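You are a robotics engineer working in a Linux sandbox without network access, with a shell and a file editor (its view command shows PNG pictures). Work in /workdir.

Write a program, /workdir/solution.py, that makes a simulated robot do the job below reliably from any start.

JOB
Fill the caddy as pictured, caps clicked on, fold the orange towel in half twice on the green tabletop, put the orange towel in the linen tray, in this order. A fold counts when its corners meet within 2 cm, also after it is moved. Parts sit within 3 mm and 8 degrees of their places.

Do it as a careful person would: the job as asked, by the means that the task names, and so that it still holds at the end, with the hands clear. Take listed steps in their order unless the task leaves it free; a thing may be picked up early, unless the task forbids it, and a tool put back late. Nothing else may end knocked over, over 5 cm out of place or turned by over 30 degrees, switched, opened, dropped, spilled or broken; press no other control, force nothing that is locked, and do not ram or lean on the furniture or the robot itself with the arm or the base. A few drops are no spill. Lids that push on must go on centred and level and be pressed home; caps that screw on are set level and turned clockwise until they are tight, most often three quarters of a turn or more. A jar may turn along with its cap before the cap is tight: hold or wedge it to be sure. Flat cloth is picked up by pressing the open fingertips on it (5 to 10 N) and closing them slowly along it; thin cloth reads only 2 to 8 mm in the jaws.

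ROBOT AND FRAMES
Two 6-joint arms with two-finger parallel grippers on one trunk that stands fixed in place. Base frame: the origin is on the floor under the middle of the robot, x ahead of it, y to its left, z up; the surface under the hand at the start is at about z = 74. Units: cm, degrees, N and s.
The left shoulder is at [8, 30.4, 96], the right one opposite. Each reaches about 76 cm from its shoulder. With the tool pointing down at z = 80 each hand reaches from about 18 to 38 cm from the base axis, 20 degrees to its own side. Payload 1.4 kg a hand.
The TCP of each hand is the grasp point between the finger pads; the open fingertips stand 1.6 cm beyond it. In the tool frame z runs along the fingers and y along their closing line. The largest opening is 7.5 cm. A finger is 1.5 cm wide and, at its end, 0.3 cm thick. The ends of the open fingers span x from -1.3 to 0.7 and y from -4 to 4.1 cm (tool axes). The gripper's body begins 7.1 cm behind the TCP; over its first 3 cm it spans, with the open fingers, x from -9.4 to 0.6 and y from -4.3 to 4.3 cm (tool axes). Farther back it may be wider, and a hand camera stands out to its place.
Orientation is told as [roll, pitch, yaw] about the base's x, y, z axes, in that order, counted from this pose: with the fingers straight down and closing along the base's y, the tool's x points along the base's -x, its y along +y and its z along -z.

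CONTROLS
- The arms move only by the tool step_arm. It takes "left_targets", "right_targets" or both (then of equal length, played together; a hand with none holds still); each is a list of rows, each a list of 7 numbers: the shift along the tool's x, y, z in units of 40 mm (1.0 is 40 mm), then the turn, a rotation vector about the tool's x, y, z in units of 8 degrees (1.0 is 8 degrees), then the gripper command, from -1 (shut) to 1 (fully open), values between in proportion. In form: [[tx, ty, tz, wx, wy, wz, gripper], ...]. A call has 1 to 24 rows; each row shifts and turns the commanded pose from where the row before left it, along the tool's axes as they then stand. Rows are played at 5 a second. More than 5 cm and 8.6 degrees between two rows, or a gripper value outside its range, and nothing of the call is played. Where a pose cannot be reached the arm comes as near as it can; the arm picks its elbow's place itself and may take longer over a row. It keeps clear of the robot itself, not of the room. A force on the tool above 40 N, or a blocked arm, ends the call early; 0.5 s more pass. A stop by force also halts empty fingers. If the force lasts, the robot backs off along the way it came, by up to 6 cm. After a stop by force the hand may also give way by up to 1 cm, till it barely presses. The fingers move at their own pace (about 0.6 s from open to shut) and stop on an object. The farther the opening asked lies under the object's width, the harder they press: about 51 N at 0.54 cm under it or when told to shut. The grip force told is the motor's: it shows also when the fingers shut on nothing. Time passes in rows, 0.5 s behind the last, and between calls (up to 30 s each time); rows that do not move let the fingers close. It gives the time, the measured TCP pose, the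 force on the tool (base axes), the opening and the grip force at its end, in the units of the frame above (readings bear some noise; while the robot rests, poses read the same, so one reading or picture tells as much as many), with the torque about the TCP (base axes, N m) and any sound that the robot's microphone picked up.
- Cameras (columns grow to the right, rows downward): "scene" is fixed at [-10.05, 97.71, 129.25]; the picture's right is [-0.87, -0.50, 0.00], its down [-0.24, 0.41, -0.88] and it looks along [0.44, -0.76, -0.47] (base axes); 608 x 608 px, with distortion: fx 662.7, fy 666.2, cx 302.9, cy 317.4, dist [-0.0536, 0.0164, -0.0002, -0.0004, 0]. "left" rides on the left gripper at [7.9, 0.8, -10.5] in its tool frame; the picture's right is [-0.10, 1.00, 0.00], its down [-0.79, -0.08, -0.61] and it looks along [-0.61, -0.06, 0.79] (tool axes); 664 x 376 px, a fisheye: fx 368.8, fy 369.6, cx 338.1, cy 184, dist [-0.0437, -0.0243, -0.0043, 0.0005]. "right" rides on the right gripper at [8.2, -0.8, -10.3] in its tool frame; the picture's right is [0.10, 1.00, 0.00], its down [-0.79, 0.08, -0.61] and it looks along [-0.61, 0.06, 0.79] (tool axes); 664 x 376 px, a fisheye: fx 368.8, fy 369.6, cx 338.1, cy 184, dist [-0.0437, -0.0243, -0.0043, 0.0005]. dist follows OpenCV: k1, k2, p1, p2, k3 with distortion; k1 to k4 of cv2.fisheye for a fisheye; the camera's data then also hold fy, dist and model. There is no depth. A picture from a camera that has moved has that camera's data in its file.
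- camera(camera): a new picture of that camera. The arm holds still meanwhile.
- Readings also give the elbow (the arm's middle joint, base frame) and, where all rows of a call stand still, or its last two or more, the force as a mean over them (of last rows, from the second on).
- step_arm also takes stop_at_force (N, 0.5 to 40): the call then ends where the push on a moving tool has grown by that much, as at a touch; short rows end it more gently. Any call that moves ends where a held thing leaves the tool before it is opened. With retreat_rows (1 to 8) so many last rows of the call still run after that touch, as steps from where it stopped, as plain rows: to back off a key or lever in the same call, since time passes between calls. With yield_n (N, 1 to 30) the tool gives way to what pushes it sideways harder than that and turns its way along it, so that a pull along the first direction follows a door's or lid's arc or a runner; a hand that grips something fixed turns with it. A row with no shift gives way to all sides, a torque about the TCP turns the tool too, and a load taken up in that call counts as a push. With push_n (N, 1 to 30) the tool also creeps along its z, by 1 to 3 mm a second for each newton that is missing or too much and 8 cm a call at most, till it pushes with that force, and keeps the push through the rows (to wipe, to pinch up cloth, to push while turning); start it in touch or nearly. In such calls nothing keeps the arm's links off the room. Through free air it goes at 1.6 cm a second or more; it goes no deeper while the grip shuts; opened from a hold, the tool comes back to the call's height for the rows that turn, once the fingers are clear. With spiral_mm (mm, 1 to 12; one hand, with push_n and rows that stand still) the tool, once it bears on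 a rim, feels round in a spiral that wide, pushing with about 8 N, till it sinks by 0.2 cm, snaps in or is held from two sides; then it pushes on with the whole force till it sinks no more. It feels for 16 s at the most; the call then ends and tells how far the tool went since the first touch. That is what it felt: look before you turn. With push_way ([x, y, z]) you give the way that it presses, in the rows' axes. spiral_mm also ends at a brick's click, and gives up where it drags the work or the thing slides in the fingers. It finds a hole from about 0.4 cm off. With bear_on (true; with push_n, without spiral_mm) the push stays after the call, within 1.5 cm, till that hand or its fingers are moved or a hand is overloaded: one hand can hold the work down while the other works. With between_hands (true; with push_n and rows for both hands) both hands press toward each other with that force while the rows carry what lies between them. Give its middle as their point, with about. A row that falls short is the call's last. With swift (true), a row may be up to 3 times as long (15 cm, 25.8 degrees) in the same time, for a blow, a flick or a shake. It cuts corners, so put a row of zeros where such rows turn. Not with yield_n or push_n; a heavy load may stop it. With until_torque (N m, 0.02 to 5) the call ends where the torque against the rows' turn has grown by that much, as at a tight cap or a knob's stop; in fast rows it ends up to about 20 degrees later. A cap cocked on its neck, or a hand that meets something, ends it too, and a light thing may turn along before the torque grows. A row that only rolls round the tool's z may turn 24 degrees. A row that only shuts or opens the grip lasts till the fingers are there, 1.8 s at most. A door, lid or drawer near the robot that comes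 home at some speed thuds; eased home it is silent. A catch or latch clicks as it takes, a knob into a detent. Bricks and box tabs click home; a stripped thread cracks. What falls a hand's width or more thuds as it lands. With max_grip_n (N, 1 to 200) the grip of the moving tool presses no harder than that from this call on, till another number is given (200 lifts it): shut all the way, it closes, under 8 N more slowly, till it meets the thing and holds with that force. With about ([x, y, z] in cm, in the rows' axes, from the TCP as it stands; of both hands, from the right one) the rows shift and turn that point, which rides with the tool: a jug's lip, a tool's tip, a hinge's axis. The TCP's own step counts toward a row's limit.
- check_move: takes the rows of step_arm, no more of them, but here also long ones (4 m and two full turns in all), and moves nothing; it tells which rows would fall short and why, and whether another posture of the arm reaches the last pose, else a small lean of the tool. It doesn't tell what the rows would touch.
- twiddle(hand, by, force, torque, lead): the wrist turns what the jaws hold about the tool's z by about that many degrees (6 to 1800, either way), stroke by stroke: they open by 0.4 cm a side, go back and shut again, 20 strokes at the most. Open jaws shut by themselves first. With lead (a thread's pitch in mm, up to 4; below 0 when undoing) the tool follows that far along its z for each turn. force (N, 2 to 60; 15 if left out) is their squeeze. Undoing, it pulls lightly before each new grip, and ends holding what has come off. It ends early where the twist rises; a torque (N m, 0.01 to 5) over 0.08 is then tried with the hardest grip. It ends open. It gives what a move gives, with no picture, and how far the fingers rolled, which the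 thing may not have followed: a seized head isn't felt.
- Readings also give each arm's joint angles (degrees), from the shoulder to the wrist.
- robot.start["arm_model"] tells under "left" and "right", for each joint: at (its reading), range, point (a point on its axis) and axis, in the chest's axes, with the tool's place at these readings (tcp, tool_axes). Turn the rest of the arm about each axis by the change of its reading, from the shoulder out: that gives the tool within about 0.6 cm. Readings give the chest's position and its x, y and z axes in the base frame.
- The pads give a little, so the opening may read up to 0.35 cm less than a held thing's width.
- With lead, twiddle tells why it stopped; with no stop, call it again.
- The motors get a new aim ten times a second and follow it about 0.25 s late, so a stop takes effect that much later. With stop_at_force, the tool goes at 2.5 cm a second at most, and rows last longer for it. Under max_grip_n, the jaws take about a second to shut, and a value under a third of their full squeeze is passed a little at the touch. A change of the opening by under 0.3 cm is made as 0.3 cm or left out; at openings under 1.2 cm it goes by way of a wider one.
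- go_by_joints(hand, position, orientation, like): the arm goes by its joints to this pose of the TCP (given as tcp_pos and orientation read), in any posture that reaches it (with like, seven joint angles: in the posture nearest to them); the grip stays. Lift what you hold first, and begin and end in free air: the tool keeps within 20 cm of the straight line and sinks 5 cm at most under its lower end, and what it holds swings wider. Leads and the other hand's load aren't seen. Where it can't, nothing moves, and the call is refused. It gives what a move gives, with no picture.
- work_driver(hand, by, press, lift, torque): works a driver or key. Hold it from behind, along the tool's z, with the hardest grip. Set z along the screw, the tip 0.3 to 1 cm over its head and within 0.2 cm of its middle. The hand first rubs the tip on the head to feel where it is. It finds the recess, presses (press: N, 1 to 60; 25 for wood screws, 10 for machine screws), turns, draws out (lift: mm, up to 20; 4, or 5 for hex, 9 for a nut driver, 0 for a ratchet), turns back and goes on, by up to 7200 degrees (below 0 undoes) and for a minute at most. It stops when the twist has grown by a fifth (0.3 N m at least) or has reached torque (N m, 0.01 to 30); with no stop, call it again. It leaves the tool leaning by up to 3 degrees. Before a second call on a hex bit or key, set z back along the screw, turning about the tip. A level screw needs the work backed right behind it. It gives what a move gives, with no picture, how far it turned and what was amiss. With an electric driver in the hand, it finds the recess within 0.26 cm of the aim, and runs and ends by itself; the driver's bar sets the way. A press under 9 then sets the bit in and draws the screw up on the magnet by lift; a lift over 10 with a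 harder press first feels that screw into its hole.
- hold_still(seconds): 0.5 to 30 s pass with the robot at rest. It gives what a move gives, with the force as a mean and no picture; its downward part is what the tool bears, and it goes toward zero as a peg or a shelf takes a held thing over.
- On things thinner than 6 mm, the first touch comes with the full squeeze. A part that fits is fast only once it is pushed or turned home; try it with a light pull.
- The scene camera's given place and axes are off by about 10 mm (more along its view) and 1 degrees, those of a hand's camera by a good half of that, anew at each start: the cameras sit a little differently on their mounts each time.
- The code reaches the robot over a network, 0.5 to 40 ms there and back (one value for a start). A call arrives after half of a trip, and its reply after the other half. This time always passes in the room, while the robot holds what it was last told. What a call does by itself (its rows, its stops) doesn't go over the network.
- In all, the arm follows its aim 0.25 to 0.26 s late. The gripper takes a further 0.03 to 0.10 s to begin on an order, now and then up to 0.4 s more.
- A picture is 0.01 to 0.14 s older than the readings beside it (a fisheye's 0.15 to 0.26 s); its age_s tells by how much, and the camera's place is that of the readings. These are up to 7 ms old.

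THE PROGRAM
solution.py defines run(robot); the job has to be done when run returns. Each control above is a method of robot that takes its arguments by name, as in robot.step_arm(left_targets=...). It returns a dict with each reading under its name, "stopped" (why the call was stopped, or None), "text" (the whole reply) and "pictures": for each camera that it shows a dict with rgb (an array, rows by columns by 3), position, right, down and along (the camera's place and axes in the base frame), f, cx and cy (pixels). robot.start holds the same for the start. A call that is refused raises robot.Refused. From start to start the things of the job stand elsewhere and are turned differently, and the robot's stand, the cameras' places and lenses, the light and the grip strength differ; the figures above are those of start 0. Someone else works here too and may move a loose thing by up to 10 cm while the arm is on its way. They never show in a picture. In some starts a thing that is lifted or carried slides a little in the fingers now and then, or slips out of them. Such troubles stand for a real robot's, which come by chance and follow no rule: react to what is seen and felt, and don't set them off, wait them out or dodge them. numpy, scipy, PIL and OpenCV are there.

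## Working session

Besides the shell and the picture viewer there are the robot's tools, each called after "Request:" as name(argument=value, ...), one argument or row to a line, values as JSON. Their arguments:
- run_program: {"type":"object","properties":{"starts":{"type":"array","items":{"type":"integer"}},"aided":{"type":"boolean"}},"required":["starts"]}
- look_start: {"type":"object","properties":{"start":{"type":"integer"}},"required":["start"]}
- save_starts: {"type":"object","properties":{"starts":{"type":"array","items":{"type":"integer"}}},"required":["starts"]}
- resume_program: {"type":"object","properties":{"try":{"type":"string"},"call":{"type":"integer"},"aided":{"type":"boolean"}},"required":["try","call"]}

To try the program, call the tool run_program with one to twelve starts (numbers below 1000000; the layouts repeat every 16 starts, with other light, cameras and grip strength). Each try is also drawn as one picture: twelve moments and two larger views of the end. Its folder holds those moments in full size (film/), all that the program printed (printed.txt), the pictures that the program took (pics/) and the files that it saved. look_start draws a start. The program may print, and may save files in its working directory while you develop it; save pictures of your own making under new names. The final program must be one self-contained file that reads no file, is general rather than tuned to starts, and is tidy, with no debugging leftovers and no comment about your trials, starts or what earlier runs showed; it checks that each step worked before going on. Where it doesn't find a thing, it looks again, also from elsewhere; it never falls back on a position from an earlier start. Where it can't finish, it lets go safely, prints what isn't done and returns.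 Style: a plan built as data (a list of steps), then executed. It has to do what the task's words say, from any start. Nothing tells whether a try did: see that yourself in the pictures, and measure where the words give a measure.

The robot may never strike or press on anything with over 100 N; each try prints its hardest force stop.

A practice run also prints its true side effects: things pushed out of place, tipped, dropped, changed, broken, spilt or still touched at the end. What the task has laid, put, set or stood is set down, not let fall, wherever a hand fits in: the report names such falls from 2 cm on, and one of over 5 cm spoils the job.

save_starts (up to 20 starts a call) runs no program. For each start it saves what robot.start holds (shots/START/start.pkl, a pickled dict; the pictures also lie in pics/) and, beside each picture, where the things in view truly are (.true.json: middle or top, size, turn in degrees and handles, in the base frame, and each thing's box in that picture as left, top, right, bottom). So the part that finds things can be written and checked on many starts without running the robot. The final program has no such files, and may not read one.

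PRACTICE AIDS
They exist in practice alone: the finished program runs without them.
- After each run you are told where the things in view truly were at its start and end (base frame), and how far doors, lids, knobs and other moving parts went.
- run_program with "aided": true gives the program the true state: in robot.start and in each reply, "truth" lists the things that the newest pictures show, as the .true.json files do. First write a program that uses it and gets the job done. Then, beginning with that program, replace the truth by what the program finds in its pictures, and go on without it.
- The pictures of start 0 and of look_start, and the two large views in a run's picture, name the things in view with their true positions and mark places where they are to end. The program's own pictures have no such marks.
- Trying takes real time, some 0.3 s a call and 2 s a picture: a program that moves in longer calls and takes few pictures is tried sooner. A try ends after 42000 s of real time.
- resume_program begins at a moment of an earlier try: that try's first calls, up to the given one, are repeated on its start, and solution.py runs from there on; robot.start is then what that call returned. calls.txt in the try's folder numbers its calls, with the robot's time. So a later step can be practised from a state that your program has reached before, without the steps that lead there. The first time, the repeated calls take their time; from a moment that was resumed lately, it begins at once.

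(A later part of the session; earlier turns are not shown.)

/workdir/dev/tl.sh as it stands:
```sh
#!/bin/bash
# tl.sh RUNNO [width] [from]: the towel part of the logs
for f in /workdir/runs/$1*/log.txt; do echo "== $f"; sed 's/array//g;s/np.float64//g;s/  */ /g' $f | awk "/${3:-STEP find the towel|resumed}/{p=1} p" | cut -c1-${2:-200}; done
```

```bash
cd /workdir && dev/tl.sh 088_start72 230 | grep -v '^corners' | head -330
```

```text
== /workdir/runs/088_start72/log.txt
 [85 c249] STEP find the towel
 [95 c270] benches [(([36., -2.]), 0, (1.1)), (([27., 2.]), 0, (4.1))] [ 51.38 -11.46 74. ] [ 50.68 -38.88 -5.28]
 [95 c270] STEP slide the tray aside
 [97 c275] tray [ 50.75 -38.86] -5.265824394574109 [ 50.72 -47.86] -5.274854159973927 [49.3, -39.5, 76.2]
 [97 c275] tray wall 0.3 9 9
 [98 c282] tray [ 51.04 -47.42] -5.415826752194647 [ 50.72 -47.86] -5.274854159973927 [49.4, -48.1, 76.2]
 [99 c284] benches [(([36., -6.]), 0, (4.9)), (([28., -6.]), 5, (5.2))] [ 51.38 -11.46 74. ] [ 51.04 -47.42 -5.41]
 [99 c284] STEP stand the coin holder aside
 [102 c290] took 0.93 [7.58 2.13 0.32] [ -0.32 -4.59 -23.24] [ 0. -5. 1.12] [ 0.17 -0. 0.05]
 [105 c302] STEP spread the towel
 [109 c312] corners left [39. -1.5] [([38.1, -1.9], 0.37, -19, 11)]
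 [110 c314] corners left [38.09 -1.95] [([37.9, -2.2], 0.37, -18, 7)]
 [110 c314] pinched left [41.99 -2.19] -68 0 0.33
 [110 c314] s0 one hand MAX 11.2 32.1 -10.3 104.8 | 35.9 -5.1 79.8 | 42.5 -6.1 91.6 | 32.0 -4.3 130.6 sides 25.8 13.6 40.4 26.5 open 0.13 L 34.2 -5.1 132.2 0.33 R 28.2 -41.8 97.6 7.5
 [110 c314] trailed 29.4 33.1 74.3 | 36.4 -1.3 74.3 | 37.9 4.8 75.2 | 33.4 49.7 84.9 sides 35.1 6.3 46.2 20.1 open 0.42 L 34.1 49.0 82.7 0.33 R 28.2 -41.8 97.6 7.5
 [113 c329] pinched right [37.19 2.89] 0 -5 0.38
 [113 c329] span 59.27840416936168 57.809199854432705
 [113 c329] s1 hang 24.4 6.1 78.6 | 22.7 -34.4 100.0 | 19.5 -19.1 79.2 | 24.3 23.7 101.8 sides 45.8 26.0 48.6 29.1 open 0.25 L 24.1 21.8 100.2 0.33 R 23.8 -34.1 100.2 0.38
 [113 c329] s2 laid 35.8 5.8 74.3 | 49.8 -26.8 77.8 | 31.3 -18.9 74.3 | 51.3 15.6 80.3 sides 35.7 20.4 40.3 19.3 open 0.56 L 51.1 14.0 78.2 0.33 R 50.9 -26.0 77.9 0.38
 [114 c348] corners right [ 31. -26.] [([32.3, -18.4], 0.29, 8, 99)]
 [115 c350] corners right [ 32.3 -18.38] [([32.4, -18.4], 0.17, 8, 99)]
 [115 c350] pinched right [ 36.34 -19.5 ] 53 0 0.4
 [115 c350] span 49.0290224311936 46.248502422710345
 [115 c350] s3 hang 21.8 18.4 75.6 | 23.6 -30.6 77.4 | 23.0 -30.2 103.1 | 23.9 18.3 105.1 sides 49.1 25.7 48.5 29.6 open 0.12 L 23.8 16.5 103.2 0.33 R 24.0 -28.7 103.3 0.4
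 [115 c350] s4 laid 29.8 18.5 74.3 | 30.9 -30.8 75.1 | 50.2 -28.0 78.0 | 51.3 15.6 80.5 sides 49.3 19.7 43.7 22.6 open 0.8 L 51.1 14.0 78.2 0.3 R 51.3 -25.9 78.1 0.38
 [116 c369] corners left [31. 14.] [([29.5, 18.6], 0.23, -46, 20)]
 [117 c371] corners left [29.54 18.57] [([29.4, 18.6], 0.22, -47, 18)]
 [117 c371] pinched left [33.12 16.93] -93 0 0.4
 [118 c379] corners right [ 31. -26.] [([31.6, -29.3], 0.69, 47, 19)]
 [119 c381] corners right [ 31.63 -29.33] [([31.3, -29.0], 0.51, 44, 19)]
 [119 c381] pinched right [ 34.94 -27.09] 96 0 0.45
 [119 c381] span 49.097533466896216 46.86731842550339
 [119 c381] s5 hang 24.0 17.0 103.4 | 22.9 -30.5 103.1 | 23.0 -32.5 77.1 | 21.4 16.8 74.8 sides 47.5 26.1 49.4 28.7 open 0.11 L 23.8 16.8 103.0 0.35 R 23.9 -29.1 103.0 0.45
 [119 c381] s6 laid 51.2 14.0 78.6 | 50.1 -28.0 78.4 | 30.8 -32.7 74.3 | 28.9 16.7 74.3 sides 42.0 20.3 49.4 22.9 open 0.8 L 50.9 14.0 78.0 0.35 R 51.3 -25.9 78.3 0.45
 [120 c397] corners left [31. 14.] [([28.8, 16.9], 0.37, -41, 20)]
 [121 c399] corners left [28.78 16.91] [([28.6, 16.8], 0.35, -41, 19)]
 [121 c399] pinched left [32.4 15.41] -89 0 0.45
 [122 c407] corners right [ 31. -26.] [([32.1, -32.3], 0.21, 51, 20)]
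 [123 c409] corners right [ 32.08 -32.27] [([32.0, -32.2], 0.15, 52, 19)]
 [123 c409] pinched right [ 35.59 -30.24] 97 0 0.42
 [123 c409] span 50.81548996015039 48.026267458042774
 [123 c409] STEP fold the towel once
 [123 c409] s7 hang 43.1 19.6 77.9 | 46.3 -29.1 77.5 | 46.0 -29.8 103.6 | 43.3 19.8 103.9 sides 48.8 26.1 49.7 26.0 open 0.09 L 43.1 19.4 104.0 0.45 R 46.8 -28.1 103.8 0.4
 [123 c409] s8 back 41.2 19.2 74.3 | 45.5 -29.5 74.4 | 35.2 -30.9 80.8 | 32.8 18.8 81.0 sides 48.9 12.2 49.8 10.8 open 0.57 L 32.6 17.9 81.1 0.42 R 36.3 -29.0 80.9 0.4
 [124 c422] corners left [40.79 19.96] [([40.9, 19.6], 0.28, -128, 10)]
 [125 c423] corners right [ 45.1 -29.35] [([46.6, -28.7], 0.38, 142, 99)]
 [126 c425] corners left [40.88 19.6 ] [([40.8, 19.8], 0.32, -128, 99)]
 [127 c426] corners right [ 46.59 -28.74] [([46.6, -28.8], 0.41, 143, 5)]
 [127 c426] there 41.6 19.4 74.3 | 45.4 -29.4 74.4 | 41.4 -28.8 75.8 | 37.2 20.8 75.9 sides 48.9 4.3 49.8 4.9 open 0.52 L 37.0 20.1 75.8 0.42 R 42.5 -26.9 75.9 0.4
 [127 c426] s9 folded 41.7 19.4 74.3 | 45.4 -29.4 74.3 | 45.8 -28.4 75.5 | 41.6 20.7 75.0 sides 48.9 1.6 49.3 1.5 open 0.52 L 40.0 21.5 78.9 6.0 R 45.8 -27.4 78.9 5.97
 [127 c426] STEP fold the towel again
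 [128 c433] rectangle [37.51 -4.78 74. ] [ 0.11 -0.99 0. ] (52.593621229125425, 16.2924031783372) 0.8288825929878801
 [129 c435] end [34.69 19.81] [(60, ([0.65, 0.83, 0.93])), (34, ([14.73, 15. , 15.16])), (34, ([0.17, 0.29, 0.31]))]
 [129 c435] breadth 14.71 step 0.0
 [130 c437] end [ 40.34 -29.37] [(61, ([0.12, 0.24, 0.33])), (34, ([14.91, 15.23, 15.36])), (34, ([-0.35, -0.24, -0.12]))]
 [130 c437] breadth 15.47 step 0.0
 [130 c437] pinched right [ 39.5 -24.16] 7 0 0.65
 [131 c445] end [34.88 20.67] [(61, ([-1.66, -1.51, -1.41])), (37, ([14.14, 14.22, 14.27])), (37, ([-0.57, -0.49, -0.45]))]
 [131 c445] breadth 14.71 step 0.0
 [131 c445] on the way 41.7 18.2 74.3 | 41.0 4.6 86.8 | 43.3 9.5 88.1 | 41.5 19.2 75.1 sides 18.5 5.6 16.3 1.3 open 0.27 L 30.3 44.0 97.4 7.5 R 35.8 8.2 86.2 0.65
 [132 c447] end [34.57 19.12] [(61, ([-0.05, 0.15, 0.23])), (34, ([14.68, 14.8 , 14.86])), (34, ([-0.03, 0.09, 0.15]))]
 [132 c447] breadth 14.71 step 8.3
 [132 c447] on the way MAX 9.3 41.7 18.2 74.3 | 40.8 9.9 78.5 | 42.1 16.0 80.1 | 41.5 19.2 75.1 sides 9.3 6.4 6.0 1.3 open 0.26 L 30.3 44.0 97.4 7.5 R 35.4 13.6 77.8 0.65
 [132 c447] across MAX 1.3 41.0 18.1 74.3 | 41.0 18.1 77.3 | 41.0 19.4 75.4 | 40.8 19.2 74.8 sides 3.0 2.3 0.7 1.2 open 0.26 L 30.3 44.0 97.4 7.5 R 35.4 17.2 79.8 6.47
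 [132 c447] s10 patted MAX 1.3 40.8 18.3 74.3 | 40.7 18.5 76.3 | 40.8 19.6 75.4 | 40.6 19.4 74.8 sides 2.0 1.4 0.7 1.2 open 0.26 L 30.3 44.0 97.4 7.5 R 40.2 17.3 78.8 0.0
 [133 c456] end [34.64 19.27] [(61, ([-0.33, -0.27, 0.08])), (34, ([14.79, 14.94, 15.08])), (42, ([-0.85, -0.72, -0.47]))]
 [133 c456] breadth 15.65 step 2.8
 [133 c456] ## fold the towel again: the towel's edges do not meet
 [133 c456] inspect_end:2400 < fold_across:2434 < attempt:2538
 [133 c456] STEP spread the towel
 [137 c468] corners left [40.5 21.5] [([41.0, 19.6], 0.4, -128, 2)]
 [138 c470] corners left [41.03 19.55] [([40.4, 19.5], 0.34, -127, 2)]
 [138 c470] pinched left [36.94 17.37] -80 0 0.65
 [138 c470] s11 one hand MAX 7.2 32.0 -5.1 88.6 | 33.0 -4.8 132.2 | 33.4 -5.3 129.9 | 30.2 1.2 87.9 sides 43.6 2.4 42.6 6.6 open 0.1 L 34.6 -5.2 131.5 0.4 R 27.9 -42.1 97.6 7.47
 [138 c470] trailed 26.5 14.4 74.3 | 35.1 48.2 85.0 | 33.8 49.7 83.7 | 25.4 10.5 74.4 sides 36.5 2.4 41.2 4.1 open 0.35 L 34.0 49.2 82.9 0.4 R 27.9 -42.1 97.6 7.47
 [141 c485] pinched right [33.43 12.43] 4 -5 0.45
 [141 c485] span 47.19685966154914 45.45631934867752
 [141 c485] s12 hang 29.9 -24.7 85.8 | 24.5 15.3 105.3 | 22.5 15.3 103.9 | 18.9 -28.9 98.4 sides 44.8 2.4 44.7 17.2 open 0.25 L 24.1 15.7 103.2 0.4 R 23.9 -28.0 103.1 0.45
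 [141 c485] s13 laid 48.9 -25.2 74.3 | 51.9 12.9 80.6 | 49.8 13.1 79.2 | 45.9 -28.3 74.3 sides 38.7 2.5 41.9 4.3 open 0.33 L 51.4 13.7 78.4 0.4 R 50.9 -26.1 77.9 0.45
 [142 c503] corners left [31. 14.] [([44.0, 10.9], 0.53, -14, 17)]
 [143 c505] corners left [41. 9.] [([43.8, 11.1], 0.36, -15, 17)]
 [144 c507] corners left [43.76 11.09] [([43.5, 11.0], 0.32, -16, 99)]
 [144 c507] pinched left [47.6 11.51] -61 0 0.47
 [145 c515] corners right [ 31. -26.] []
 [146 c517] corners right [ 41. -21.] [([45.1, -27.4], 0.38, 19, 5), ([54.5, -30.4], 1.06, 89, 9)]
 [146 c517] s14 one hand MAX 10.7 38.2 -7.4 89.6 | 38.5 -3.6 125.1 | 40.1 -4.3 119.8 | 33.9 -13.0 86.1 sides 35.7 5.6 35.4 7.9 open 0.13 L 34.6 -5.4 131.9 0.42 R 28.4 -42.2 97.7 7.5
 [146 c517] trailed 35.8 15.4 74.5 | 34.3 49.7 74.3 | 35.2 45.0 74.3 | 43.3 5.0 74.3 sides 34.3 4.8 40.8 12.8 open 0.38 L 34.0 49.0 82.9 0.42 R 28.4 -42.2 97.7 7.5
 [149 c529] pinched right [43.5 9.25] 5 -10 0.3
 [149 c529] span 54.186616129805294 52.65057381163008
 [149 c529] s15 hang 20.8 -23.6 77.2 | 25.4 21.4 91.0 | 24.3 10.9 86.8 | 22.7 -32.0 100.7 sides 47.3 11.4 45.1 25.0 open 0.17 L 24.5 19.1 100.1 0.42 R 23.7 -31.8 100.1 0.3
 [149 c529] s16 laid 29.5 -20.5 74.3 | 56.9 19.1 76.4 | 44.8 12.6 74.6 | 49.8 -26.9 78.7 sides 48.2 13.9 40.0 21.7 open 0.53 L 51.3 14.2 78.2 0.42 R 50.8 -26.2 78.1 0.3
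 [150 c547] corners right [ 31. -26.] [([30.5, -20.0], 0.25, 20, 21)]
 [151 c549] corners right [ 30.45 -19.97] [([30.6, -20.0], 0.18, 20, 21)]
 [151 c549] pinched right [ 34.64 -20.2 ] 65 0 0.4
 [151 c549] span 51.080420974467145 49.76952669119118
 [151 c549] s17 hang 23.0 -31.6 102.8 | 25.3 16.3 94.0 | 22.3 7.1 92.3 | 25.8 -23.3 78.6 sides 48.8 9.8 33.5 25.7 open 0.19 L 24.1 17.9 103.2 0.42 R 24.0 -30.3 103.0 0.4
 [151 c549] s18 laid 50.0 -27.9 77.9 | 52.2 17.0 74.3 | 50.4 8.0 74.3 | 34.9 -21.2 74.3 sides 45.1 9.2 33.1 16.9 open 0.36 L 51.2 14.1 78.3 0.42 R 51.2 -26.0 78.2 0.4
 [152 c568] corners left [31. 14.] [([43.6, 9.9], 0.77, 9, 6)]
 [153 c570] corners left [41. 9.] [([43.2, 10.4], 0.82, 8, 20)]
 [154 c572] corners left [43.17 10.38] [([43.1, 10.2], 0.79, 6, 11)]
 [154 c572] pinched left [47.01 11.21] -54 0 0.45
 [155 c580] corners right [ 31. -26.] [([36.0, -20.7], 0.37, 14, 13)]
 [155 c580] s19 one hand 35.3 -14.3 85.9 | 41.9 -3.6 115.3 | 34.0 -9.4 131.3 | 40.2 -6.9 91.4 sides 32.0 18.8 40.5 10.4 open 0.1 L 34.7 -5.3 132.1 0.45 R 28.0 -42.3 97.3 7.5
 [155 c580] trailed 37.0 3.4 74.3 | 33.9 48.1 74.3 | 33.4 47.5 80.3 | 37.3 16.8 74.3 sides 44.8 6.1 31.5 13.4 open 0.42 L 33.6 48.9 82.9 0.45 R 28.0 -42.3 97.3 7.5
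 [158 c592] pinched right [38.38 7.44] -7 -5 0.23
 [158 c592] span 55.08127753576831 53.69128947604063
 [158 c592] s20 hang 22.6 -32.5 101.0 | 19.9 12.6 84.3 | 23.7 15.8 96.8 | 26.2 -21.9 78.5 sides 48.2 13.5 42.0 25.1 open 0.21 L 24.5 19.5 100.1 0.45 R 23.7 -32.3 100.2 0.23
 [158 c592] s21 laid 50.0 -27.0 78.8 | 41.4 13.3 74.9 | 49.4 12.7 74.9 | 37.1 -20.1 74.5 sides 41.4 8.0 35.0 15.2 open 0.43 L 51.1 14.0 78.3 0.45 R 51.0 -26.3 78.1 0.23
 [159 c610] corners right [ 31. -26.] [([38.1, -19.5], 0.44, 20, 11)]
 [162 c616] pinched right [ 54.83 -27.61] 25 -10 0.35
 [163 c624] corners left [31. 14.] []
 [164 c626] corners left [41. 9.] [([41.5, 13.6], 0.34, -27, 7)]
 [164 c626] s22 one hand 28.3 4.5 130.6 | 33.2 5.2 88.0 | 33.7 15.8 82.1 | 40.5 11.9 116.1 sides 42.9 12.1 34.9 20.3 open 0.1 L 30.0 43.9 97.5 7.47 R 32.2 6.5 132.4 0.35
 [164 c626] trailed 23.7 -49.7 85.8 | 30.2 -13.2 74.3 | 34.3 2.6 75.1 | 36.7 -33.8 75.3 sides 38.8 16.3 36.5 23.1 open 0.48 L 30.0 43.9 97.5 7.47 R 27.8 -47.8 82.9 0.35
 [167 c638] pinched left [33.59 -0.85] -16 -5 0.42
 [167 c638] span 60.59666879717633 58.47898809567132
 [167 c638] s23 hang 19.3 -34.6 102.8 | 20.1 6.0 79.9 | 25.2 21.4 101.5 | 25.9 -22.4 82.2 sides 46.6 27.0 47.9 24.8 open 0.23 L 24.0 22.0 100.1 0.42 R 23.6 -34.7 100.1 0.35
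 [167 c638] s24 laid 46.8 -26.7 80.8 | 35.4 6.2 74.8 | 52.3 13.6 79.7 | 42.3 -22.3 74.6 sides 35.3 19.1 37.6 8.8 open 0.52 L 51.2 14.4 78.2 0.4 R 51.1 -26.4 78.1 0.35
 [168 c657] corners right [ 31. -26.] [([43.5, -21.5], 0.61, 11, 2)]
 [169 c659] corners right [ 41. -21.] [([43.3, -21.6], 0.47, 12, 2), ([50.5, -31.6], 0.62, 76, 5)]
 [172 c665] pinched right [ 56. -26.9] 24 -10 0.35
 [173 c673] corners left [31. 14.] [([35.7, 6.0], 0.7, -11, 12)]
 [174 c675] corners left [35.69 6.02] [([35.3, 6.2], 0.34, -13, 13)]
 [174 c675] pinched left [39.31 6.75] -60 0 0.28
 [174 c675] span 50.68613540828573 49.24159190395992
 [174 c675] s25 hang 16.4 -27.1 95.8 | 24.1 17.6 105.5 | 27.2 11.7 77.7 | 23.8 -36.1 87.0 sides 46.4 28.6 48.8 14.6 open 0.18 L 24.1 17.6 103.0 0.28 R 23.7 -30.1 103.5 0.35
 [174 c675] s26 laid 43.8 -29.4 75.2 | 51.2 13.7 80.6 | 33.9 12.1 74.3 | 45.4 -36.1 74.6 sides 44.1 18.5 49.6 6.9 open 0.6 L 51.0 14.1 78.0 0.28 R 51.0 -25.9 78.0 0.35
 [175 c694] corners right [ 31. -26.] []
 [176 c696] corners right [ 41. -21.] [([46.7, -35.7], 0.38, 60, 6)]
 [176 c696] s27 one hand MAX 10.1 37.0 -12.1 89.6 | 32.4 -4.5 132.2 | 33.8 -2.5 106.5 | 33.8 -4.6 78.4 sides 43.5 25.8 28.2 13.9 open 0.13 L 34.5 -5.4 132.1 0.28 R 28.3 -42.2 97.7 7.45
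 [176 c696] trailed 42.3 20.2 74.3 | 34.3 48.6 85.4 | 30.5 28.1 77.1 | 31.9 0.4 75.4 sides 31.5 22.4 27.8 22.4 open 0.4 L 33.7 49.1 82.8 0.28 R 28.3 -42.2 97.7 7.45
 [179 c708] pinched right [33.75 4.33] -4 -5 0.33
 [179 c708] span 60.173601952984576 58.66554067653641
 [179 c708] s28 hang 22.4 -20.3 78.1 | 24.3 21.9 102.5 | 23.1 4.1 82.6 | 21.5 -35.1 101.3 sides 48.8 26.7 43.5 27.5 open 0.2 L 23.9 22.0 100.1 0.28 R 24.2 -34.7 100.4 0.33
 [179 c708] s29 laid 32.0 -18.7 74.3 | 51.5 13.9 80.8 | 40.9 4.7 74.3 | 48.4 -27.3 79.0 sides 38.5 15.5 33.2 19.1 open 0.51 L 51.2 14.2 78.2 0.28 R 51.0 -26.4 78.1 0.33
 [180 c728] corners right [ 31. -26.] [([33.0, -18.1], 0.28, 3, 15)]
 [183 c734] pinched right [ 53.79 -24.68] 27 -5 0.4
 [184 c742] corners left [31. 14.] []
 [185 c744] corners left [41. 9.] []
 [185 c744] s30 one hand 34.8 3.7 106.5 | 43.7 12.4 85.9 | 24.8 8.0 96.6 | 29.0 8.4 127.3 sides 24.1 22.2 31.0 22.1 open 0.13 L 29.9 43.9 97.2 7.47 R 32.8 6.4 132.3 0.38
 [185 c744] trailed 30.0 -39.2 74.3 | 40.0 -3.9 74.3 | 25.5 -24.7 74.3 | 23.6 -53.5 79.9 sides 36.7 25.4 29.4 16.6 open 0.36 L 29.9 43.9 97.2 7.47 R 28.0 -47.9 83.1 0.38
 [188 c756] pinched left [38.57 -7.09] -14 -5 0.4
 [188 c756] span 53.243079323630596 52.03010807125737
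 [188 c756] s31 hang 24.8 -20.1 75.1 | 24.0 18.5 99.7 | 19.1 1.3 80.1 | 16.3 -30.7 96.7 sides 45.8 26.5 36.2 25.5 open 0.21 L 24.0 19.0 100.0 0.4 R 23.7 -31.3 100.2 0.35
 [188 c756] s32 laid 32.3 -19.4 74.3 | 50.8 13.4 77.9 | 34.0 0.6 74.3 | 43.8 -25.8 76.1 sides 37.8 21.4 28.2 13.3 open 0.55 L 50.9 14.2 78.0 0.4 R 51.1 -26.1 78.1 0.35
 [189 c773] corners right [ 31. -26.] [([33.3, -18.7], 0.36, 3, 14)]
 [192 c779] pinched right [ 48.53 -28.69] 12 -5 0.45
 [193 c787] corners left [31. 14.] []
 [194 c789] corners left [41. 9.] [([34.0, 0.9], 0.38, 0, 15)]
 [195 c791] corners left [33.99 0.86] [([33.9, 0.7], 0.28, 0, 15)]
 [195 c791] pinched left [37.77 2.13] -48 0 0.4
 [195 c791] span 50.45536843143274 47.802771795149994
 [195 c791] s33 hang 17.2 -33.1 85.5 | 27.3 13.4 77.2 | 24.2 17.5 102.9 | 22.7 -26.7 98.2 sides 48.3 26.2 44.5 15.2 open 0.15 L 24.0 17.1 103.2 0.38 R 23.6 -29.1 103.2 0.42
 [195 c791] s34 laid 39.0 -35.4 74.3 | 33.8 13.5 74.9 | 51.1 14.4 77.8 | 49.2 -26.9 74.8 sides 49.2 17.6 41.5 13.3 open 0.68 L 50.9 14.1 77.8 0.38 R 50.8 -26.2 77.9 0.42
 [196 c812] corners right [ 31. -26.] [([40.5, -35.0], 0.39, 53, 16)]
 [197 c814] corners right [ 41. -21.] [([40.3, -35.1], 0.24, 53, 13)]
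 [197 c814] s35 one hand 33.2 -4.9 80.5 | 44.1 -11.8 110.2 | 34.0 -6.3 130.8 | 32.7 -7.9 91.0 sides 32.4 23.6 39.9 10.9 open 0.1 L 34.7 -5.2 132.0 0.38 R 28.4 -42.3 97.7 7.5
 [197 c814] trailed 32.8 -1.2 74.3 | 41.9 38.1 74.3 | 33.6 49.1 82.9 | 32.3 7.5 75.7 sides 40.3 16.2 42.2 8.8 open 0.42 L 33.4 49.3 83.0 0.38 R 28.4 -42.3 97.7 7.5
< truncated lines 160-169 >
...205 44.75465131317841
 [206 c862] s38 hang 24.0 -25.9 101.7 | 24.0 16.0 103.6 | 26.2 14.8 77.1 | 18.8 -33.0 82.0 sides 41.9 26.6 48.6 21.6 open 0.16 L 24.0 15.8 103.1 0.45 R 24.0 -27.9 103.0 0.8
 [206 c862] s39 laid 50.4 -24.8 76.3 | 51.2 14.5 78.7 | 32.2 14.5 74.3 | 35.7 -34.6 75.1 sides 39.4 19.5 49.2 17.7 open 0.7 L 51.1 14.3 78.0 0.45 R 50.9 -26.3 77.8 0.8
 [207 c880] corners left [31. 14.] [([32.2, 14.7], 0.27, -42, 18)]
 [208 c882] corners left [32.22 14.7 ] [([31.9, 14.7], 0.21, -42, 18)]
 [208 c882] pinched left [35.75 13.23] -89 0 0.3
 [209 c890] corners right [ 31. -26.] [([36.4, -33.3], 0.7, 50, 14)]
 [210 c892] corners right [ 36.43 -33.27] [([36.1, -33.0], 0.55, 45, 13)]
 [210 c892] pinched right [ 39.68 -31.07] 96 0 0.28
 [210 c892] span 49.467724537949145 46.676600316566045
 [210 c892] s40 hang 21.6 -31.5 76.6 | 22.9 17.4 75.3 | 24.0 16.5 103.3 | 22.5 -29.7 105.8 sides 48.9 28.0 46.3 29.3 open 0.11 L 23.8 16.6 103.1 0.3 R 24.0 -28.9 103.5 0.25
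 [210 c892] s41 laid 27.9 -31.2 74.3 | 29.0 18.3 74.4 | 50.9 14.2 78.1 | 49.9 -27.2 80.1 sides 49.5 22.6 41.5 23.1 open 0.93 L 50.7 14.4 77.7 0.3 R 51.0 -25.8 77.7 0.25
 [211 c908] corners left [31. 14.] [([28.8, 18.4], 0.25, -47, 99)]
 [212 c910] corners left [28.81 18.42] [([28.6, 18.3], 0.2, -48, 50)]
 [212 c910] pinched left [32.25 16.57] -94 0 0.4
 [213 c918] corners right [ 31. -26.] [([28.9, -29.9], 0.27, 43, 40)]
 [214 c920] corners right [ 28.85 -29.86] [([28.7, -29.7], 0.2, 43, 99)]
 [214 c920] pinched right [ 32.57 -28.28] 89 0 0.42
 [214 c920] span 47.39713960182834 46.18939176130387
 [214 c920] STEP fold the towel once
 [214 c920] s42 hang 46.1 -29.2 102.6 | 43.3 18.3 104.5 | 45.7 20.0 77.5 | 46.0 -29.3 76.6 sides 47.6 27.2 49.3 26.0 open 0.11 L 43.3 18.3 103.7 0.4 R 46.9 -27.7 102.9 0.42
 [214 c920] s43 back 34.7 -29.8 80.3 | 32.6 17.6 81.8 | 42.9 19.1 74.3 | 45.5 -30.2 74.3 sides 47.5 12.8 49.4 12.4 open 0.57 L 32.4 17.1 80.9 0.4 R 35.7 -28.4 80.7 0.42
 [215 c932] corners left [40.79 19.96] [([42.4, 19.5], 0.3, -130, 10)]
 [216 c933] corners right [ 45.1 -29.35] [([46.6, -29.4], 0.16, 137, 11)]
 [217 c935] corners left [42.44 19.54] [([42.9, 19.8], 0.27, -131, 99)]
 [218 c936] corners right [ 46.62 -29.39] [([46.6, -29.5], 0.14, 137, 7)]
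 [218 c936] there 41.5 -28.1 75.4 | 39.8 19.4 76.8 | 43.8 19.2 74.3 | 45.7 -30.1 74.3 sides 47.6 4.7 49.3 4.8 open 0.52 L 39.6 19.1 75.9 0.4 R 42.5 -26.5 75.7 0.42
 [218 c936] s44 folded 43.7 -28.3 74.9 | 42.4 20.2 75.9 | 43.7 19.4 74.3 | 45.7 -30.0 74.3 sides 48.5 2.2 49.4 2.7 open 0.53 L 42.2 20.5 79.0 5.95 R 45.8 -26.8 78.9 5.97
 [218 c936] STEP fold the towel again
 [219 c943] rectangle [38.39 -4.37 74. ] [ 0.05 -1. 0. ] (52.77579135205503, 15.70533504071601) 0.8363882414122908
 [220 c945] end [37.03 20.35] [(60, ([0.32, 0.67, 0.82])), (34, ([14.19, 14.29, 14.43])), (34, ([-0.13, 0.05, 0.12]))]
 [220 c945] breadth 14.24 step 0.0
 [220 c945] ## fold the towel again: the towel's edges do not meet
 [220 c945] inspect_end:2400 < fold_across:2419 < attempt:2538
 [220 c945] STEP spread the towel
 [224 c957] corners left [30. 21.] [([28.9, 19.4], 0.43, -41, 99)]
 [225 c959] corners left [28.87 19.38] [([28.5, 19.3], 0.33, -41, 99)]
 [225 c959] pinched left [32.46 18.09] -85 0 0.45
 [225 c959] s45 one hand MAX 7.4 37.2 -10.1 89.5 | 31.3 -5.8 125.6 | 30.1 -8.0 121.7 | 37.1 -8.1 87.7 sides 36.8 4.6 34.7 2.7 open 0.08 L 34.9 -5.3 132.3 0.45 R 28.3 -42.4 97.6 7.45
 [225 c959] trailed 36.1 7.9 74.8 | 35.4 47.4 74.7 | 32.1 46.3 74.3 | 35.8 7.9 74.3 sides 39.5 3.5 38.6 0.6 open 0.35 L 33.7 49.2 83.0 0.45 R 28.3 -42.4 97.6 7.45
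 [228 c974] pinched right [36.73 12.05] 1 -5 0.4
 [228 c974] span 52.736831131055155 50.71782237562006
 [228 c974] s46 hang 23.3 -30.7 101.6 | 25.9 13.8 90.1 | 22.4 15.0 87.1 | 22.9 -30.8 100.6 sides 46.0 4.8 47.8 1.1 open 0.24 L 24.1 18.4 100.2 0.45 R 24.1 -30.6 100.3 0.38
 [228 c974] s47 laid 49.9 -26.8 79.0 | 50.4 14.1 74.3 | 45.5 15.0 74.3 | 49.4 -26.9 77.9 sides 41.2 5.0 42.2 1.2 open 0.36 L 51.5 14.2 78.2 0.45 R 50.7 -26.2 77.7 0.38
 [229 c993] corners right [ 31. -26.] []
 [230 c995] corners right [ 41. -21.] [([42.1, -27.9], 0.27, 23, 99)]
 [231 c997] corners right [ 42.09 -27.86] [([41.6, -27.3], 0.72, 22, 99)]
 [231 c997] pinched right [ 45.71 -27.19] 70 0 0.42
 [231 c997] span 49.69314609547069 47.92573655024972
 [231 c997] s48 hang 25.5 -31.3 93.1 | 26.0 17.8 92.5 | 23.1 18.2 89.9 | 23.7 -30.5 89.0 sides 49.1 3.9 48.7 4.5 open 0.15 L 24.2 17.1 103.2 0.45 R 24.0 -29.8 103.6 0.4
 [231 c997] s49 laid 53.8 -30.9 75.9 | 55.6 16.7 74.4 | 49.9 18.4 74.3 | 46.1 -30.9 74.3 sides 47.7 5.9 49.4 7.9 open 0.3 L 51.2 14.2 78.0 0.45 R 51.2 -26.0 77.9 0.4
 [232 c1014] corners left [31. 14.] []
 [233 c1016] corners left [41. 9.] [([49.3, 19.1], 0.97, -52, 7)]
 [233 c1016] s50 one hand MAX 9.9 27.7 9.5 125.0 | 36.6 10.0 88.9 | 37.5 7.9 87.2 | 32.8 15.2 122.0 sides 37.2 2.8 35.9 8.2 open 0.09 L 30.0 43.8 97.5 7.5 R 32.7 6.5 132.2 0.4
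 [233 c1016] trailed 25.5 -53.5 74.6 | 34.8 -9.4 74.3 | 35.9 -10.8 74.3 | 23.4 -40.7 74.3 sides 45.1 1.8 32.4 13.0 open 0.36 L 30.0 43.8 97.5 7.5 R 27.9 -48.3 83.0 0.4
 [236 c1028] pinched left [ 36.06 -10.18] -15 -5 0.42
 [236 c1028] span 49.93547371720703 48.317686466315656
 [236 c1028] s51 hang 24.6 -26.5 93.6 | 23.5 17.6 100.8 | 19.9 14.9 81.5 | 26.5 -28.8 88.6 sides 44.7 19.8 44.8 5.8 open 0.24 L 24.2 17.4 103.0 0.4 R 24.1 -29.5 103.3 0.4
 [236 c1028] s52 laid 52.3 -27.1 74.2 | 50.2 14.1 76.0 | 34.3 14.7 74.3 | 50.1 -28.8 74.3 sides 41.3 16.0 46.3 2.8 open 0.55 L 51.1 14.1 77.9 0.4 R 51.0 -25.9 77.8 0.4
 [237 c1046] corners right [ 31. -26.] []
 [238 c1048] corners right [ 41. -21.] [([51.6, -31.5], 0.42, 90, 10)]
 [238 c1048] s53 one hand MAX 10.8 32.3 -7.5 89.3 | 36.3 -6.6 129.6 | 38.4 0.0 107.0 | 37.9 -10.8 78.6 sides 40.5 23.6 30.4 12.5 open 0.14 L 35.1 -5.3 131.6 0.4 R 27.9 -42.4 97.6 7.5
 [238 c1048] trailed 35.7 15.9 74.3 | 34.0 49.7 80.6 | 37.2 47.6 74.3 | 34.5 3.6 74.3 sides 34.4 7.4 44.1 12.4 open 0.46 L 33.4 49.1 82.6 0.4 R 27.9 -42.4 97.6 7.5
 [241 c1060] pinched right [37.01 4.41] -4 -5 0.5
 [241 c1060] span 57.51904646200156 55.7746820854861
 [241 c1060] s54 hang 26.1 -20.0 80.2 | 23.8 20.6 98.3 | 18.1 9.2 82.5 | 20.1 -34.2 99.8 sides 44.5 20.3 46.8 24.9 open 0.31 L 24.1 20.3 100.4 0.4 R 23.5 -33.4 100.3 0.5
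 [241 c1060] s55 laid 38.6 -19.8 74.3 | 50.4 14.3 76.1 | 33.5 9.1 74.3 | 47.3 -28.3 77.4 sides 36.1 17.8 40.0 12.6 open 0.52 L 50.9 14.0 78.1 0.4 R 50.6 -26.4 77.5 0.5
 [242 c1078] corners right [ 31. -26.] [([39.6, -19.1], 0.35, 9, 5)]
 [245 c1084] pinched right [ 53.88 -26.64] 26 -5 0.42
 [246 c1092] corners left [31. 14.] [([33.5, 9.3], 0.35, -16, 13)]
 [247 c1094] corners left [33.55 9.26] [([33.4, 9.3], 0.29, -16, 13)]
 [247 c1094] pinched left [37.44 9.55] -65 0 0.4
 [247 c1094] span 50.30011200964559 48.02522803177915
 [247 c1094] s56 hang 15.3 -32.5 86.9 | 27.1 13.3 77.1 | 24.3 17.7 102.6 | 18.2 -30.3 97.7 sides 48.3 26.0 48.6 11.4 open 0.18 L 24.1 17.1 102.9 0.38 R 23.7 -29.5 103.2 0.42
 [247 c1094] s57 laid 39.3 -35.5 74.3 | 33.3 13.5 74.3 | 51.3 14.6 78.0 | 45.5 -30.6 75.9 sides 49.4 18.4 45.6 8.1 open 0.65 L 51.2 14.2 78.1 0.38 R 50.3 -26.4 77.5 0.42
 [248 c1112] corners left [31. 14.] [([33.2, 13.6], 0.28, -38, 17)]
 [249 c1114] corners left [33.24 13.59] [([32.9, 13.5], 0.34, -39, 16)]
 [249 c1114] pinched left [36.88 12.45] -84 0 0.38
 [250 c1122] corners right [ 31. -26.] [([40.1, -34.5], 0.41, 50, 11)]
 [251 c1124] corners right [ 40.1 -34.46] []
 [251 c1124] pinched right [ 43.8 -32.74] 93 0 0.3
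 [251 c1124] span 48.34336642073299 47.0050910251919
 [251 c1124] s58 hang 23.2 -29.2 103.8 | 24.1 17.3 103.0 | 26.3 19.4 76.8 | 23.6 -29.9 75.2 sides 46.5 26.4 49.4 28.6 open 0.14 L 23.9 17.0 103.2 0.35 R 24.2 -28.8 103.5 0.28
 [251 c1124] s59 laid 49.4 -27.4 77.6 | 51.3 14.4 78.0 | 30.9 20.0 74.3 | 26.9 -29.2 74.3 sides 41.8 21.5 49.4 22.8 open 0.92 L 51.1 14.2 78.0 0.35 R 50.5 -26.3 77.3 0.28
 [252 c1139] corners left [31. 14.] [([30.6, 20.3], 0.37, -49, 99)]
 [253 c1141] corners left [30.65 20.26] [([30.4, 20.3], 0.33, -50, 52)]
 [253 c1141] pinched left [33.98 18.24] -98 0 0.47
 [254 c1149] corners right [ 31. -26.] [([27.6, -27.7], 0.31, 40, 99)]
 [255 c1151] corners right [ 27.62 -27.73] [([27.6, -27.5], 0.3, 40, 99)]
 [255 c1151] pinched right [ 31.52 -26.25] 87 0 0.38
 [255 c1151] span 49.40779471802804 46.733525533430885
 [255 c1151] s60 hang 23.5 -31.5 77.0 | 26.0 16.4 76.6 | 24.1 16.5 103.4 | 22.9 -29.8 103.3 sides 48.0 26.9 46.3 26.4 open 0.12 L 24.0 16.3 103.1 0.47 R 23.9 -29.0 103.2 0.35
 [255 c1151] s61 laid 30.1 -31.3 74.4 | 30.6 17.9 74.3 | 51.1 14.3 78.3 | 49.8 -27.6 77.6 sides 49.2 21.2 41.9 20.3 open 0.88 L 50.9 14.3 77.8 0.45 R 50.9 -26.2 77.5 0.35
 [256 c1167] corners left [31. 14.] [([30.5, 18.1], 0.34, -45, 99)]
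 [257 c1169] corners left [30.52 18.11] [([30.2, 18.0], 0.29, -46, 46)]
 [257 c1169] pinched left [33.91 16.34] -92 0 0.42
 [258 c1177] corners right [ 31. -26.] [([31.2, -30.3], 0.4, 46, 21)]
 [259 c1179] corners right [ 31.21 -30.27] [([31.1, -30.0], 0.33, 45, 22)]
 [259 c1179] pinched right [ 34.73 -28.22] 95 0 0.47
 [259 c1179] span 47.14782527588947 45.7523253480319
 [259 c1179] STEP fold the towel once
 [259 c1179] s62 hang 46.0 -29.1 103.8 | 43.7 18.3 103.3 | 44.3 19.8 77.3 | 47.5 -28.9 76.5 sides 47.5 26.1 48.8 27.3 open 0.11 L 43.5 18.1 103.6 0.42 R 47.0 -27.5 102.9 0.47
 [259 c1179] s63 back 34.8 -29.9 81.8 | 32.6 17.6 80.7 | 41.9 18.7 74.3 | 44.1 -30.0 75.2 sides 47.6 11.3 48.8 11.4 open 0.57 L 32.4 16.9 80.9 0.42 R 35.8 -28.4 80.8 0.47
 [260 c1191] corners left [40.79 19.96] [([41.5, 19.3], 0.33, -130, 9)]
 [261 c1192] corners right [ 45.1 -29.35] [([45.6, -29.2], 0.42, 144, 11)]
 [262 c1194] corners left [41.46 19.25] [([41.8, 19.5], 0.34, -133, 5)]
 [263 c1195] corners right [ 45.57 -29.25] [([45.4, -29.3], 0.46, 143, 6)]
 [263 c1195] there 40.4 -27.8 76.9 | 38.6 19.6 75.8 | 42.5 19.1 74.3 | 44.0 -29.9 75.2 sides 47.4 4.2 49.0 4.5 open 0.52 L 38.3 19.0 75.9 0.42 R 41.4 -26.1 75.9 0.47
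 [263 c1195] s64 folded 42.6 -28.4 75.0 | 41.0 20.1 76.4 | 42.7 19.1 74.3 | 43.7 -29.9 75.1 sides 48.5 2.9 49.0 1.9 open 0.52 L 40.9 20.1 78.9 6.03 R 44.6 -26.5 79.0 5.97
 [263 c1195] STEP fold the towel again
 [264 c1202] rectangle [36.87 -4.59 74. ] [ 0.05 -1. 0. ] (52.80556309610824, 15.618767161355976) 0.8905644840351689
 [265 c1204] end [35.56 20.13] [(61, ([0.27, 0.54, 0.8 ])), (34, ([14.58, 14.63, 14.7 ])), (33, ([0.12, 0.27, 0.28]))]
 [265 c1204] breadth 14.36 step 0.0
 [266 c1206] end [ 38.19 -29.3 ] [(60, ([0.67, 0.69, 0.72])), (35, ([14.37, 14.45, 14.52])), (34, ([0.09, 0.12, 0.14]))]
 [266 c1206] breadth 14.33 step 1.6
 [266 c1206] ## fold the towel again: the towel's edges do not meet
 [266 c1206] inspect_end:2400 < take_middle_of:2405 < fold_across:2420 < attempt:2538
 [266 c1206] STEP spread the towel
 [270 c1218] corners left [41.5 22. ] [([42.5, 19.4], 0.89, -147, 99)]
 [271 c1220] corners left [42.54 19.38] [([42.3, 19.2], 1.07, -146, 1)]
 [271 c1220] pinched left [38.86 17.6 ] -86 0 0.62
 [271 c1220] s65 one hand 44.5 -4.1 94.6 | 31.8 -4.1 130.8 | 34.9 -6.6 130.9 | 44.7 -4.0 91.5 sides 38.4 4.0 40.7 3.1 open 0.09 L 35.1 -5.4 131.9 0.62 R 28.0 -42.2 97.5 7.47
 [271 c1220] trailed 40.9 18.4 75.1 | 32.3 49.1 86.0 | 33.7 48.7 82.3 | 41.6 19.1 74.8 sides 33.7 4.0 31.5 1.0 open 0.28 L 33.1 48.9 82.7 0.6 R 28.0 -42.2 97.5 7.47
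 [274 c1235] pinched right [36.27 10.08] 2 -5 0.42
 [274 c1235] span 47.088405424827265 45.79234773567059
 [274 c1235] s66 hang 29.2 -26.9 95.2 | 22.2 14.9 106.4 | 23.6 15.3 102.7 | 25.5 -25.4 90.7 sides 43.8 4.0 42.5 6.0 open 0.21 L 24.0 15.7 103.2 0.6 R 23.8 -28.1 103.4 0.42
 [274 c1235] s67 laid 55.3 -26.5 74.3 | 49.6 12.9 81.6 | 50.8 13.5 77.9 | 51.3 -25.3 74.2 sides 40.5 3.9 39.0 4.2 open 0.27 L 51.3 14.1 78.3 0.6 R 50.9 -26.4 77.5 0.4
 [275 c1252] corners left [31. 14.] []
 [276 c1254] corners left [41. 9.] [([46.2, 16.5], 0.52, -32, 99)]
 [277 c1256] corners left [46.24 16.48] [([46.3, 16.3], 0.4, -35, 6)]
 [277 c1256] pinched left [50.3 15.63] -78 0 0.45
 [278 c1264] corners right [ 31. -26.] []
 [279 c1266] corners right [ 41. -21.] [([48.8, -28.8], 1.04, 59, 6)]
 [279 c1266] s68 one hand MAX 9.5 33.9 -9.1 90.0 | 40.4 -5.0 127.1 | 31.9 -1.9 121.4 | 33.1 -11.1 85.8 sides 37.9 10.7 36.8 4.7 open 0.1 L 35.3 -5.7 132.2 0.42 R 28.0 -42.2 97.6 7.45
 [279 c1266] trailed 33.0 12.7 74.3 | 36.1 51.8 75.3 | 32.9 51.7 74.3 | 30.4 3.6 74.3 sides 39.2 3.4 48.2 9.5 open 0.45 L 32.9 48.8 82.8 0.42 R 28.0 -42.2 97.6 7.45
 [282 c1278] pinched right [32.57 6.79] -14 -5 0.35
 [282 c1278] span 55.101257032564476 53.12357062985675
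 [282 c1278] s69 hang 25.3 -23.7 78.8 | 27.4 19.9 92.3 | 22.9 11.5 86.3 | 22.1 -32.3 100.3 sides 45.7 11.3 46.0 23.4 open 0.19 L 24.4 19.1 100.0 0.42 R 23.8 -32.1 100.4 0.35
 [282 c1278] s70 laid 36.3 -23.9 74.3 | 57.6 17.0 75.6 | 45.6 12.4 74.3 | 48.8 -27.4 77.6 sides 46.1 12.9 40.1 13.4 open 0.38 L 51.3 14.3 77.9 0.42 R 50.6 -26.7 77.6 0.35
 [283 c1296] corners right [ 31. -26.] [([37.5, -23.3], 0.38, 29, 7)]
 [286 c1302] pinched right [ 52.87 -26.16] 36 -5 0.4
 [287 c1310] corners left [31. 14.] []
 [288 c1312] corners left [41. 9.] [([45.5, 12.7], 0.87, -25, 3), ([47.9, 16.0], 0.99, -46, 4)]
 [288 c1312] s71 one hand MAX 8.9 29.9 5.0 118.6 | 38.7 6.0 84.7 | 31.8 7.2 87.6 | 32.5 2.5 126.6 sides 35.0 7.6 39.3 8.8 open 0.09 L 29.7 43.9 97.5 7.5 R 32.9 6.7 132.9 0.4
 [288 c1312] ASTRAY ["right hand out of reach, approached as far as the arm can: row 1 (row 1: the arm can't take that pose from this posture; short by 0.6 cm and 2.0 degrees)"] [([-84.82, -7.24, 103.62, -23.73, 0.03, -85.45])]
 [288 c1312] ## spread the towel: the arm did not follow
 [288 c1312] send:414 < play:431 < steer:1908 < carry:2178 < trail:2225 < spread:2298 < attempt:2538
 [288 c1312] STEP spread the towel
 [292 c1333] corners left [ 56. -19.5] []
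 [293 c1335] pinched left [ 48.69 -16.26] -40 -35 0.4
 [293 c1335] s72 one hand MAX 10.8 35.8 -12.8 106.7 | 36.3 -2.0 104.9 | 34.5 -5.8 106.6 | 37.2 -12.7 106.7 sides 11.0 4.5 7.4 1.4 open 0.13 L 35.2 -5.2 132.2 0.4 R 28.3 -41.9 97.4 7.5
 [293 c1335] trailed 32.1 31.7 74.3 | 36.7 42.1 74.2 | 34.6 39.2 74.3 | 28.6 31.7 74.3 sides 11.4 3.6 9.6 3.5 open 0.24 L 33.1 48.8 82.9 0.4 R 28.3 -41.9 97.4 7.5
 [295 c1348] ## spread the towel: the right hand gets no hold of the towel
 [295 c1348] take_end:2166 < take_tail:2256 < spread:2299 < attempt:2538
 [295 c1348] STEP spread the towel
 [299 c1363] corners left [37.5 27. ] [([36.2, 26.9], 0.39, -82, 99)]
 [299 c1363] ## spread the towel: the left hand cannot reach [35.2 28.3 79.7]
 [299 c1363] leant_out:1873 < steer:1889 < hover:1937 < take_corner:2137 < take_first:2283 < spread:2293 < attempt:2538
 [299 c1363] STEP spread the towel
 [303 c1375] corners left [37.5 26. ] [([36.2, 26.9], 0.44, -82, 99)]
 [304 c1377] corners left [36.18 26.92] [([35.7, 26.8], 0.39, -83, 13)]
 [304 c1377] pinched left [37.59 23.16] -131 0 0.28
```

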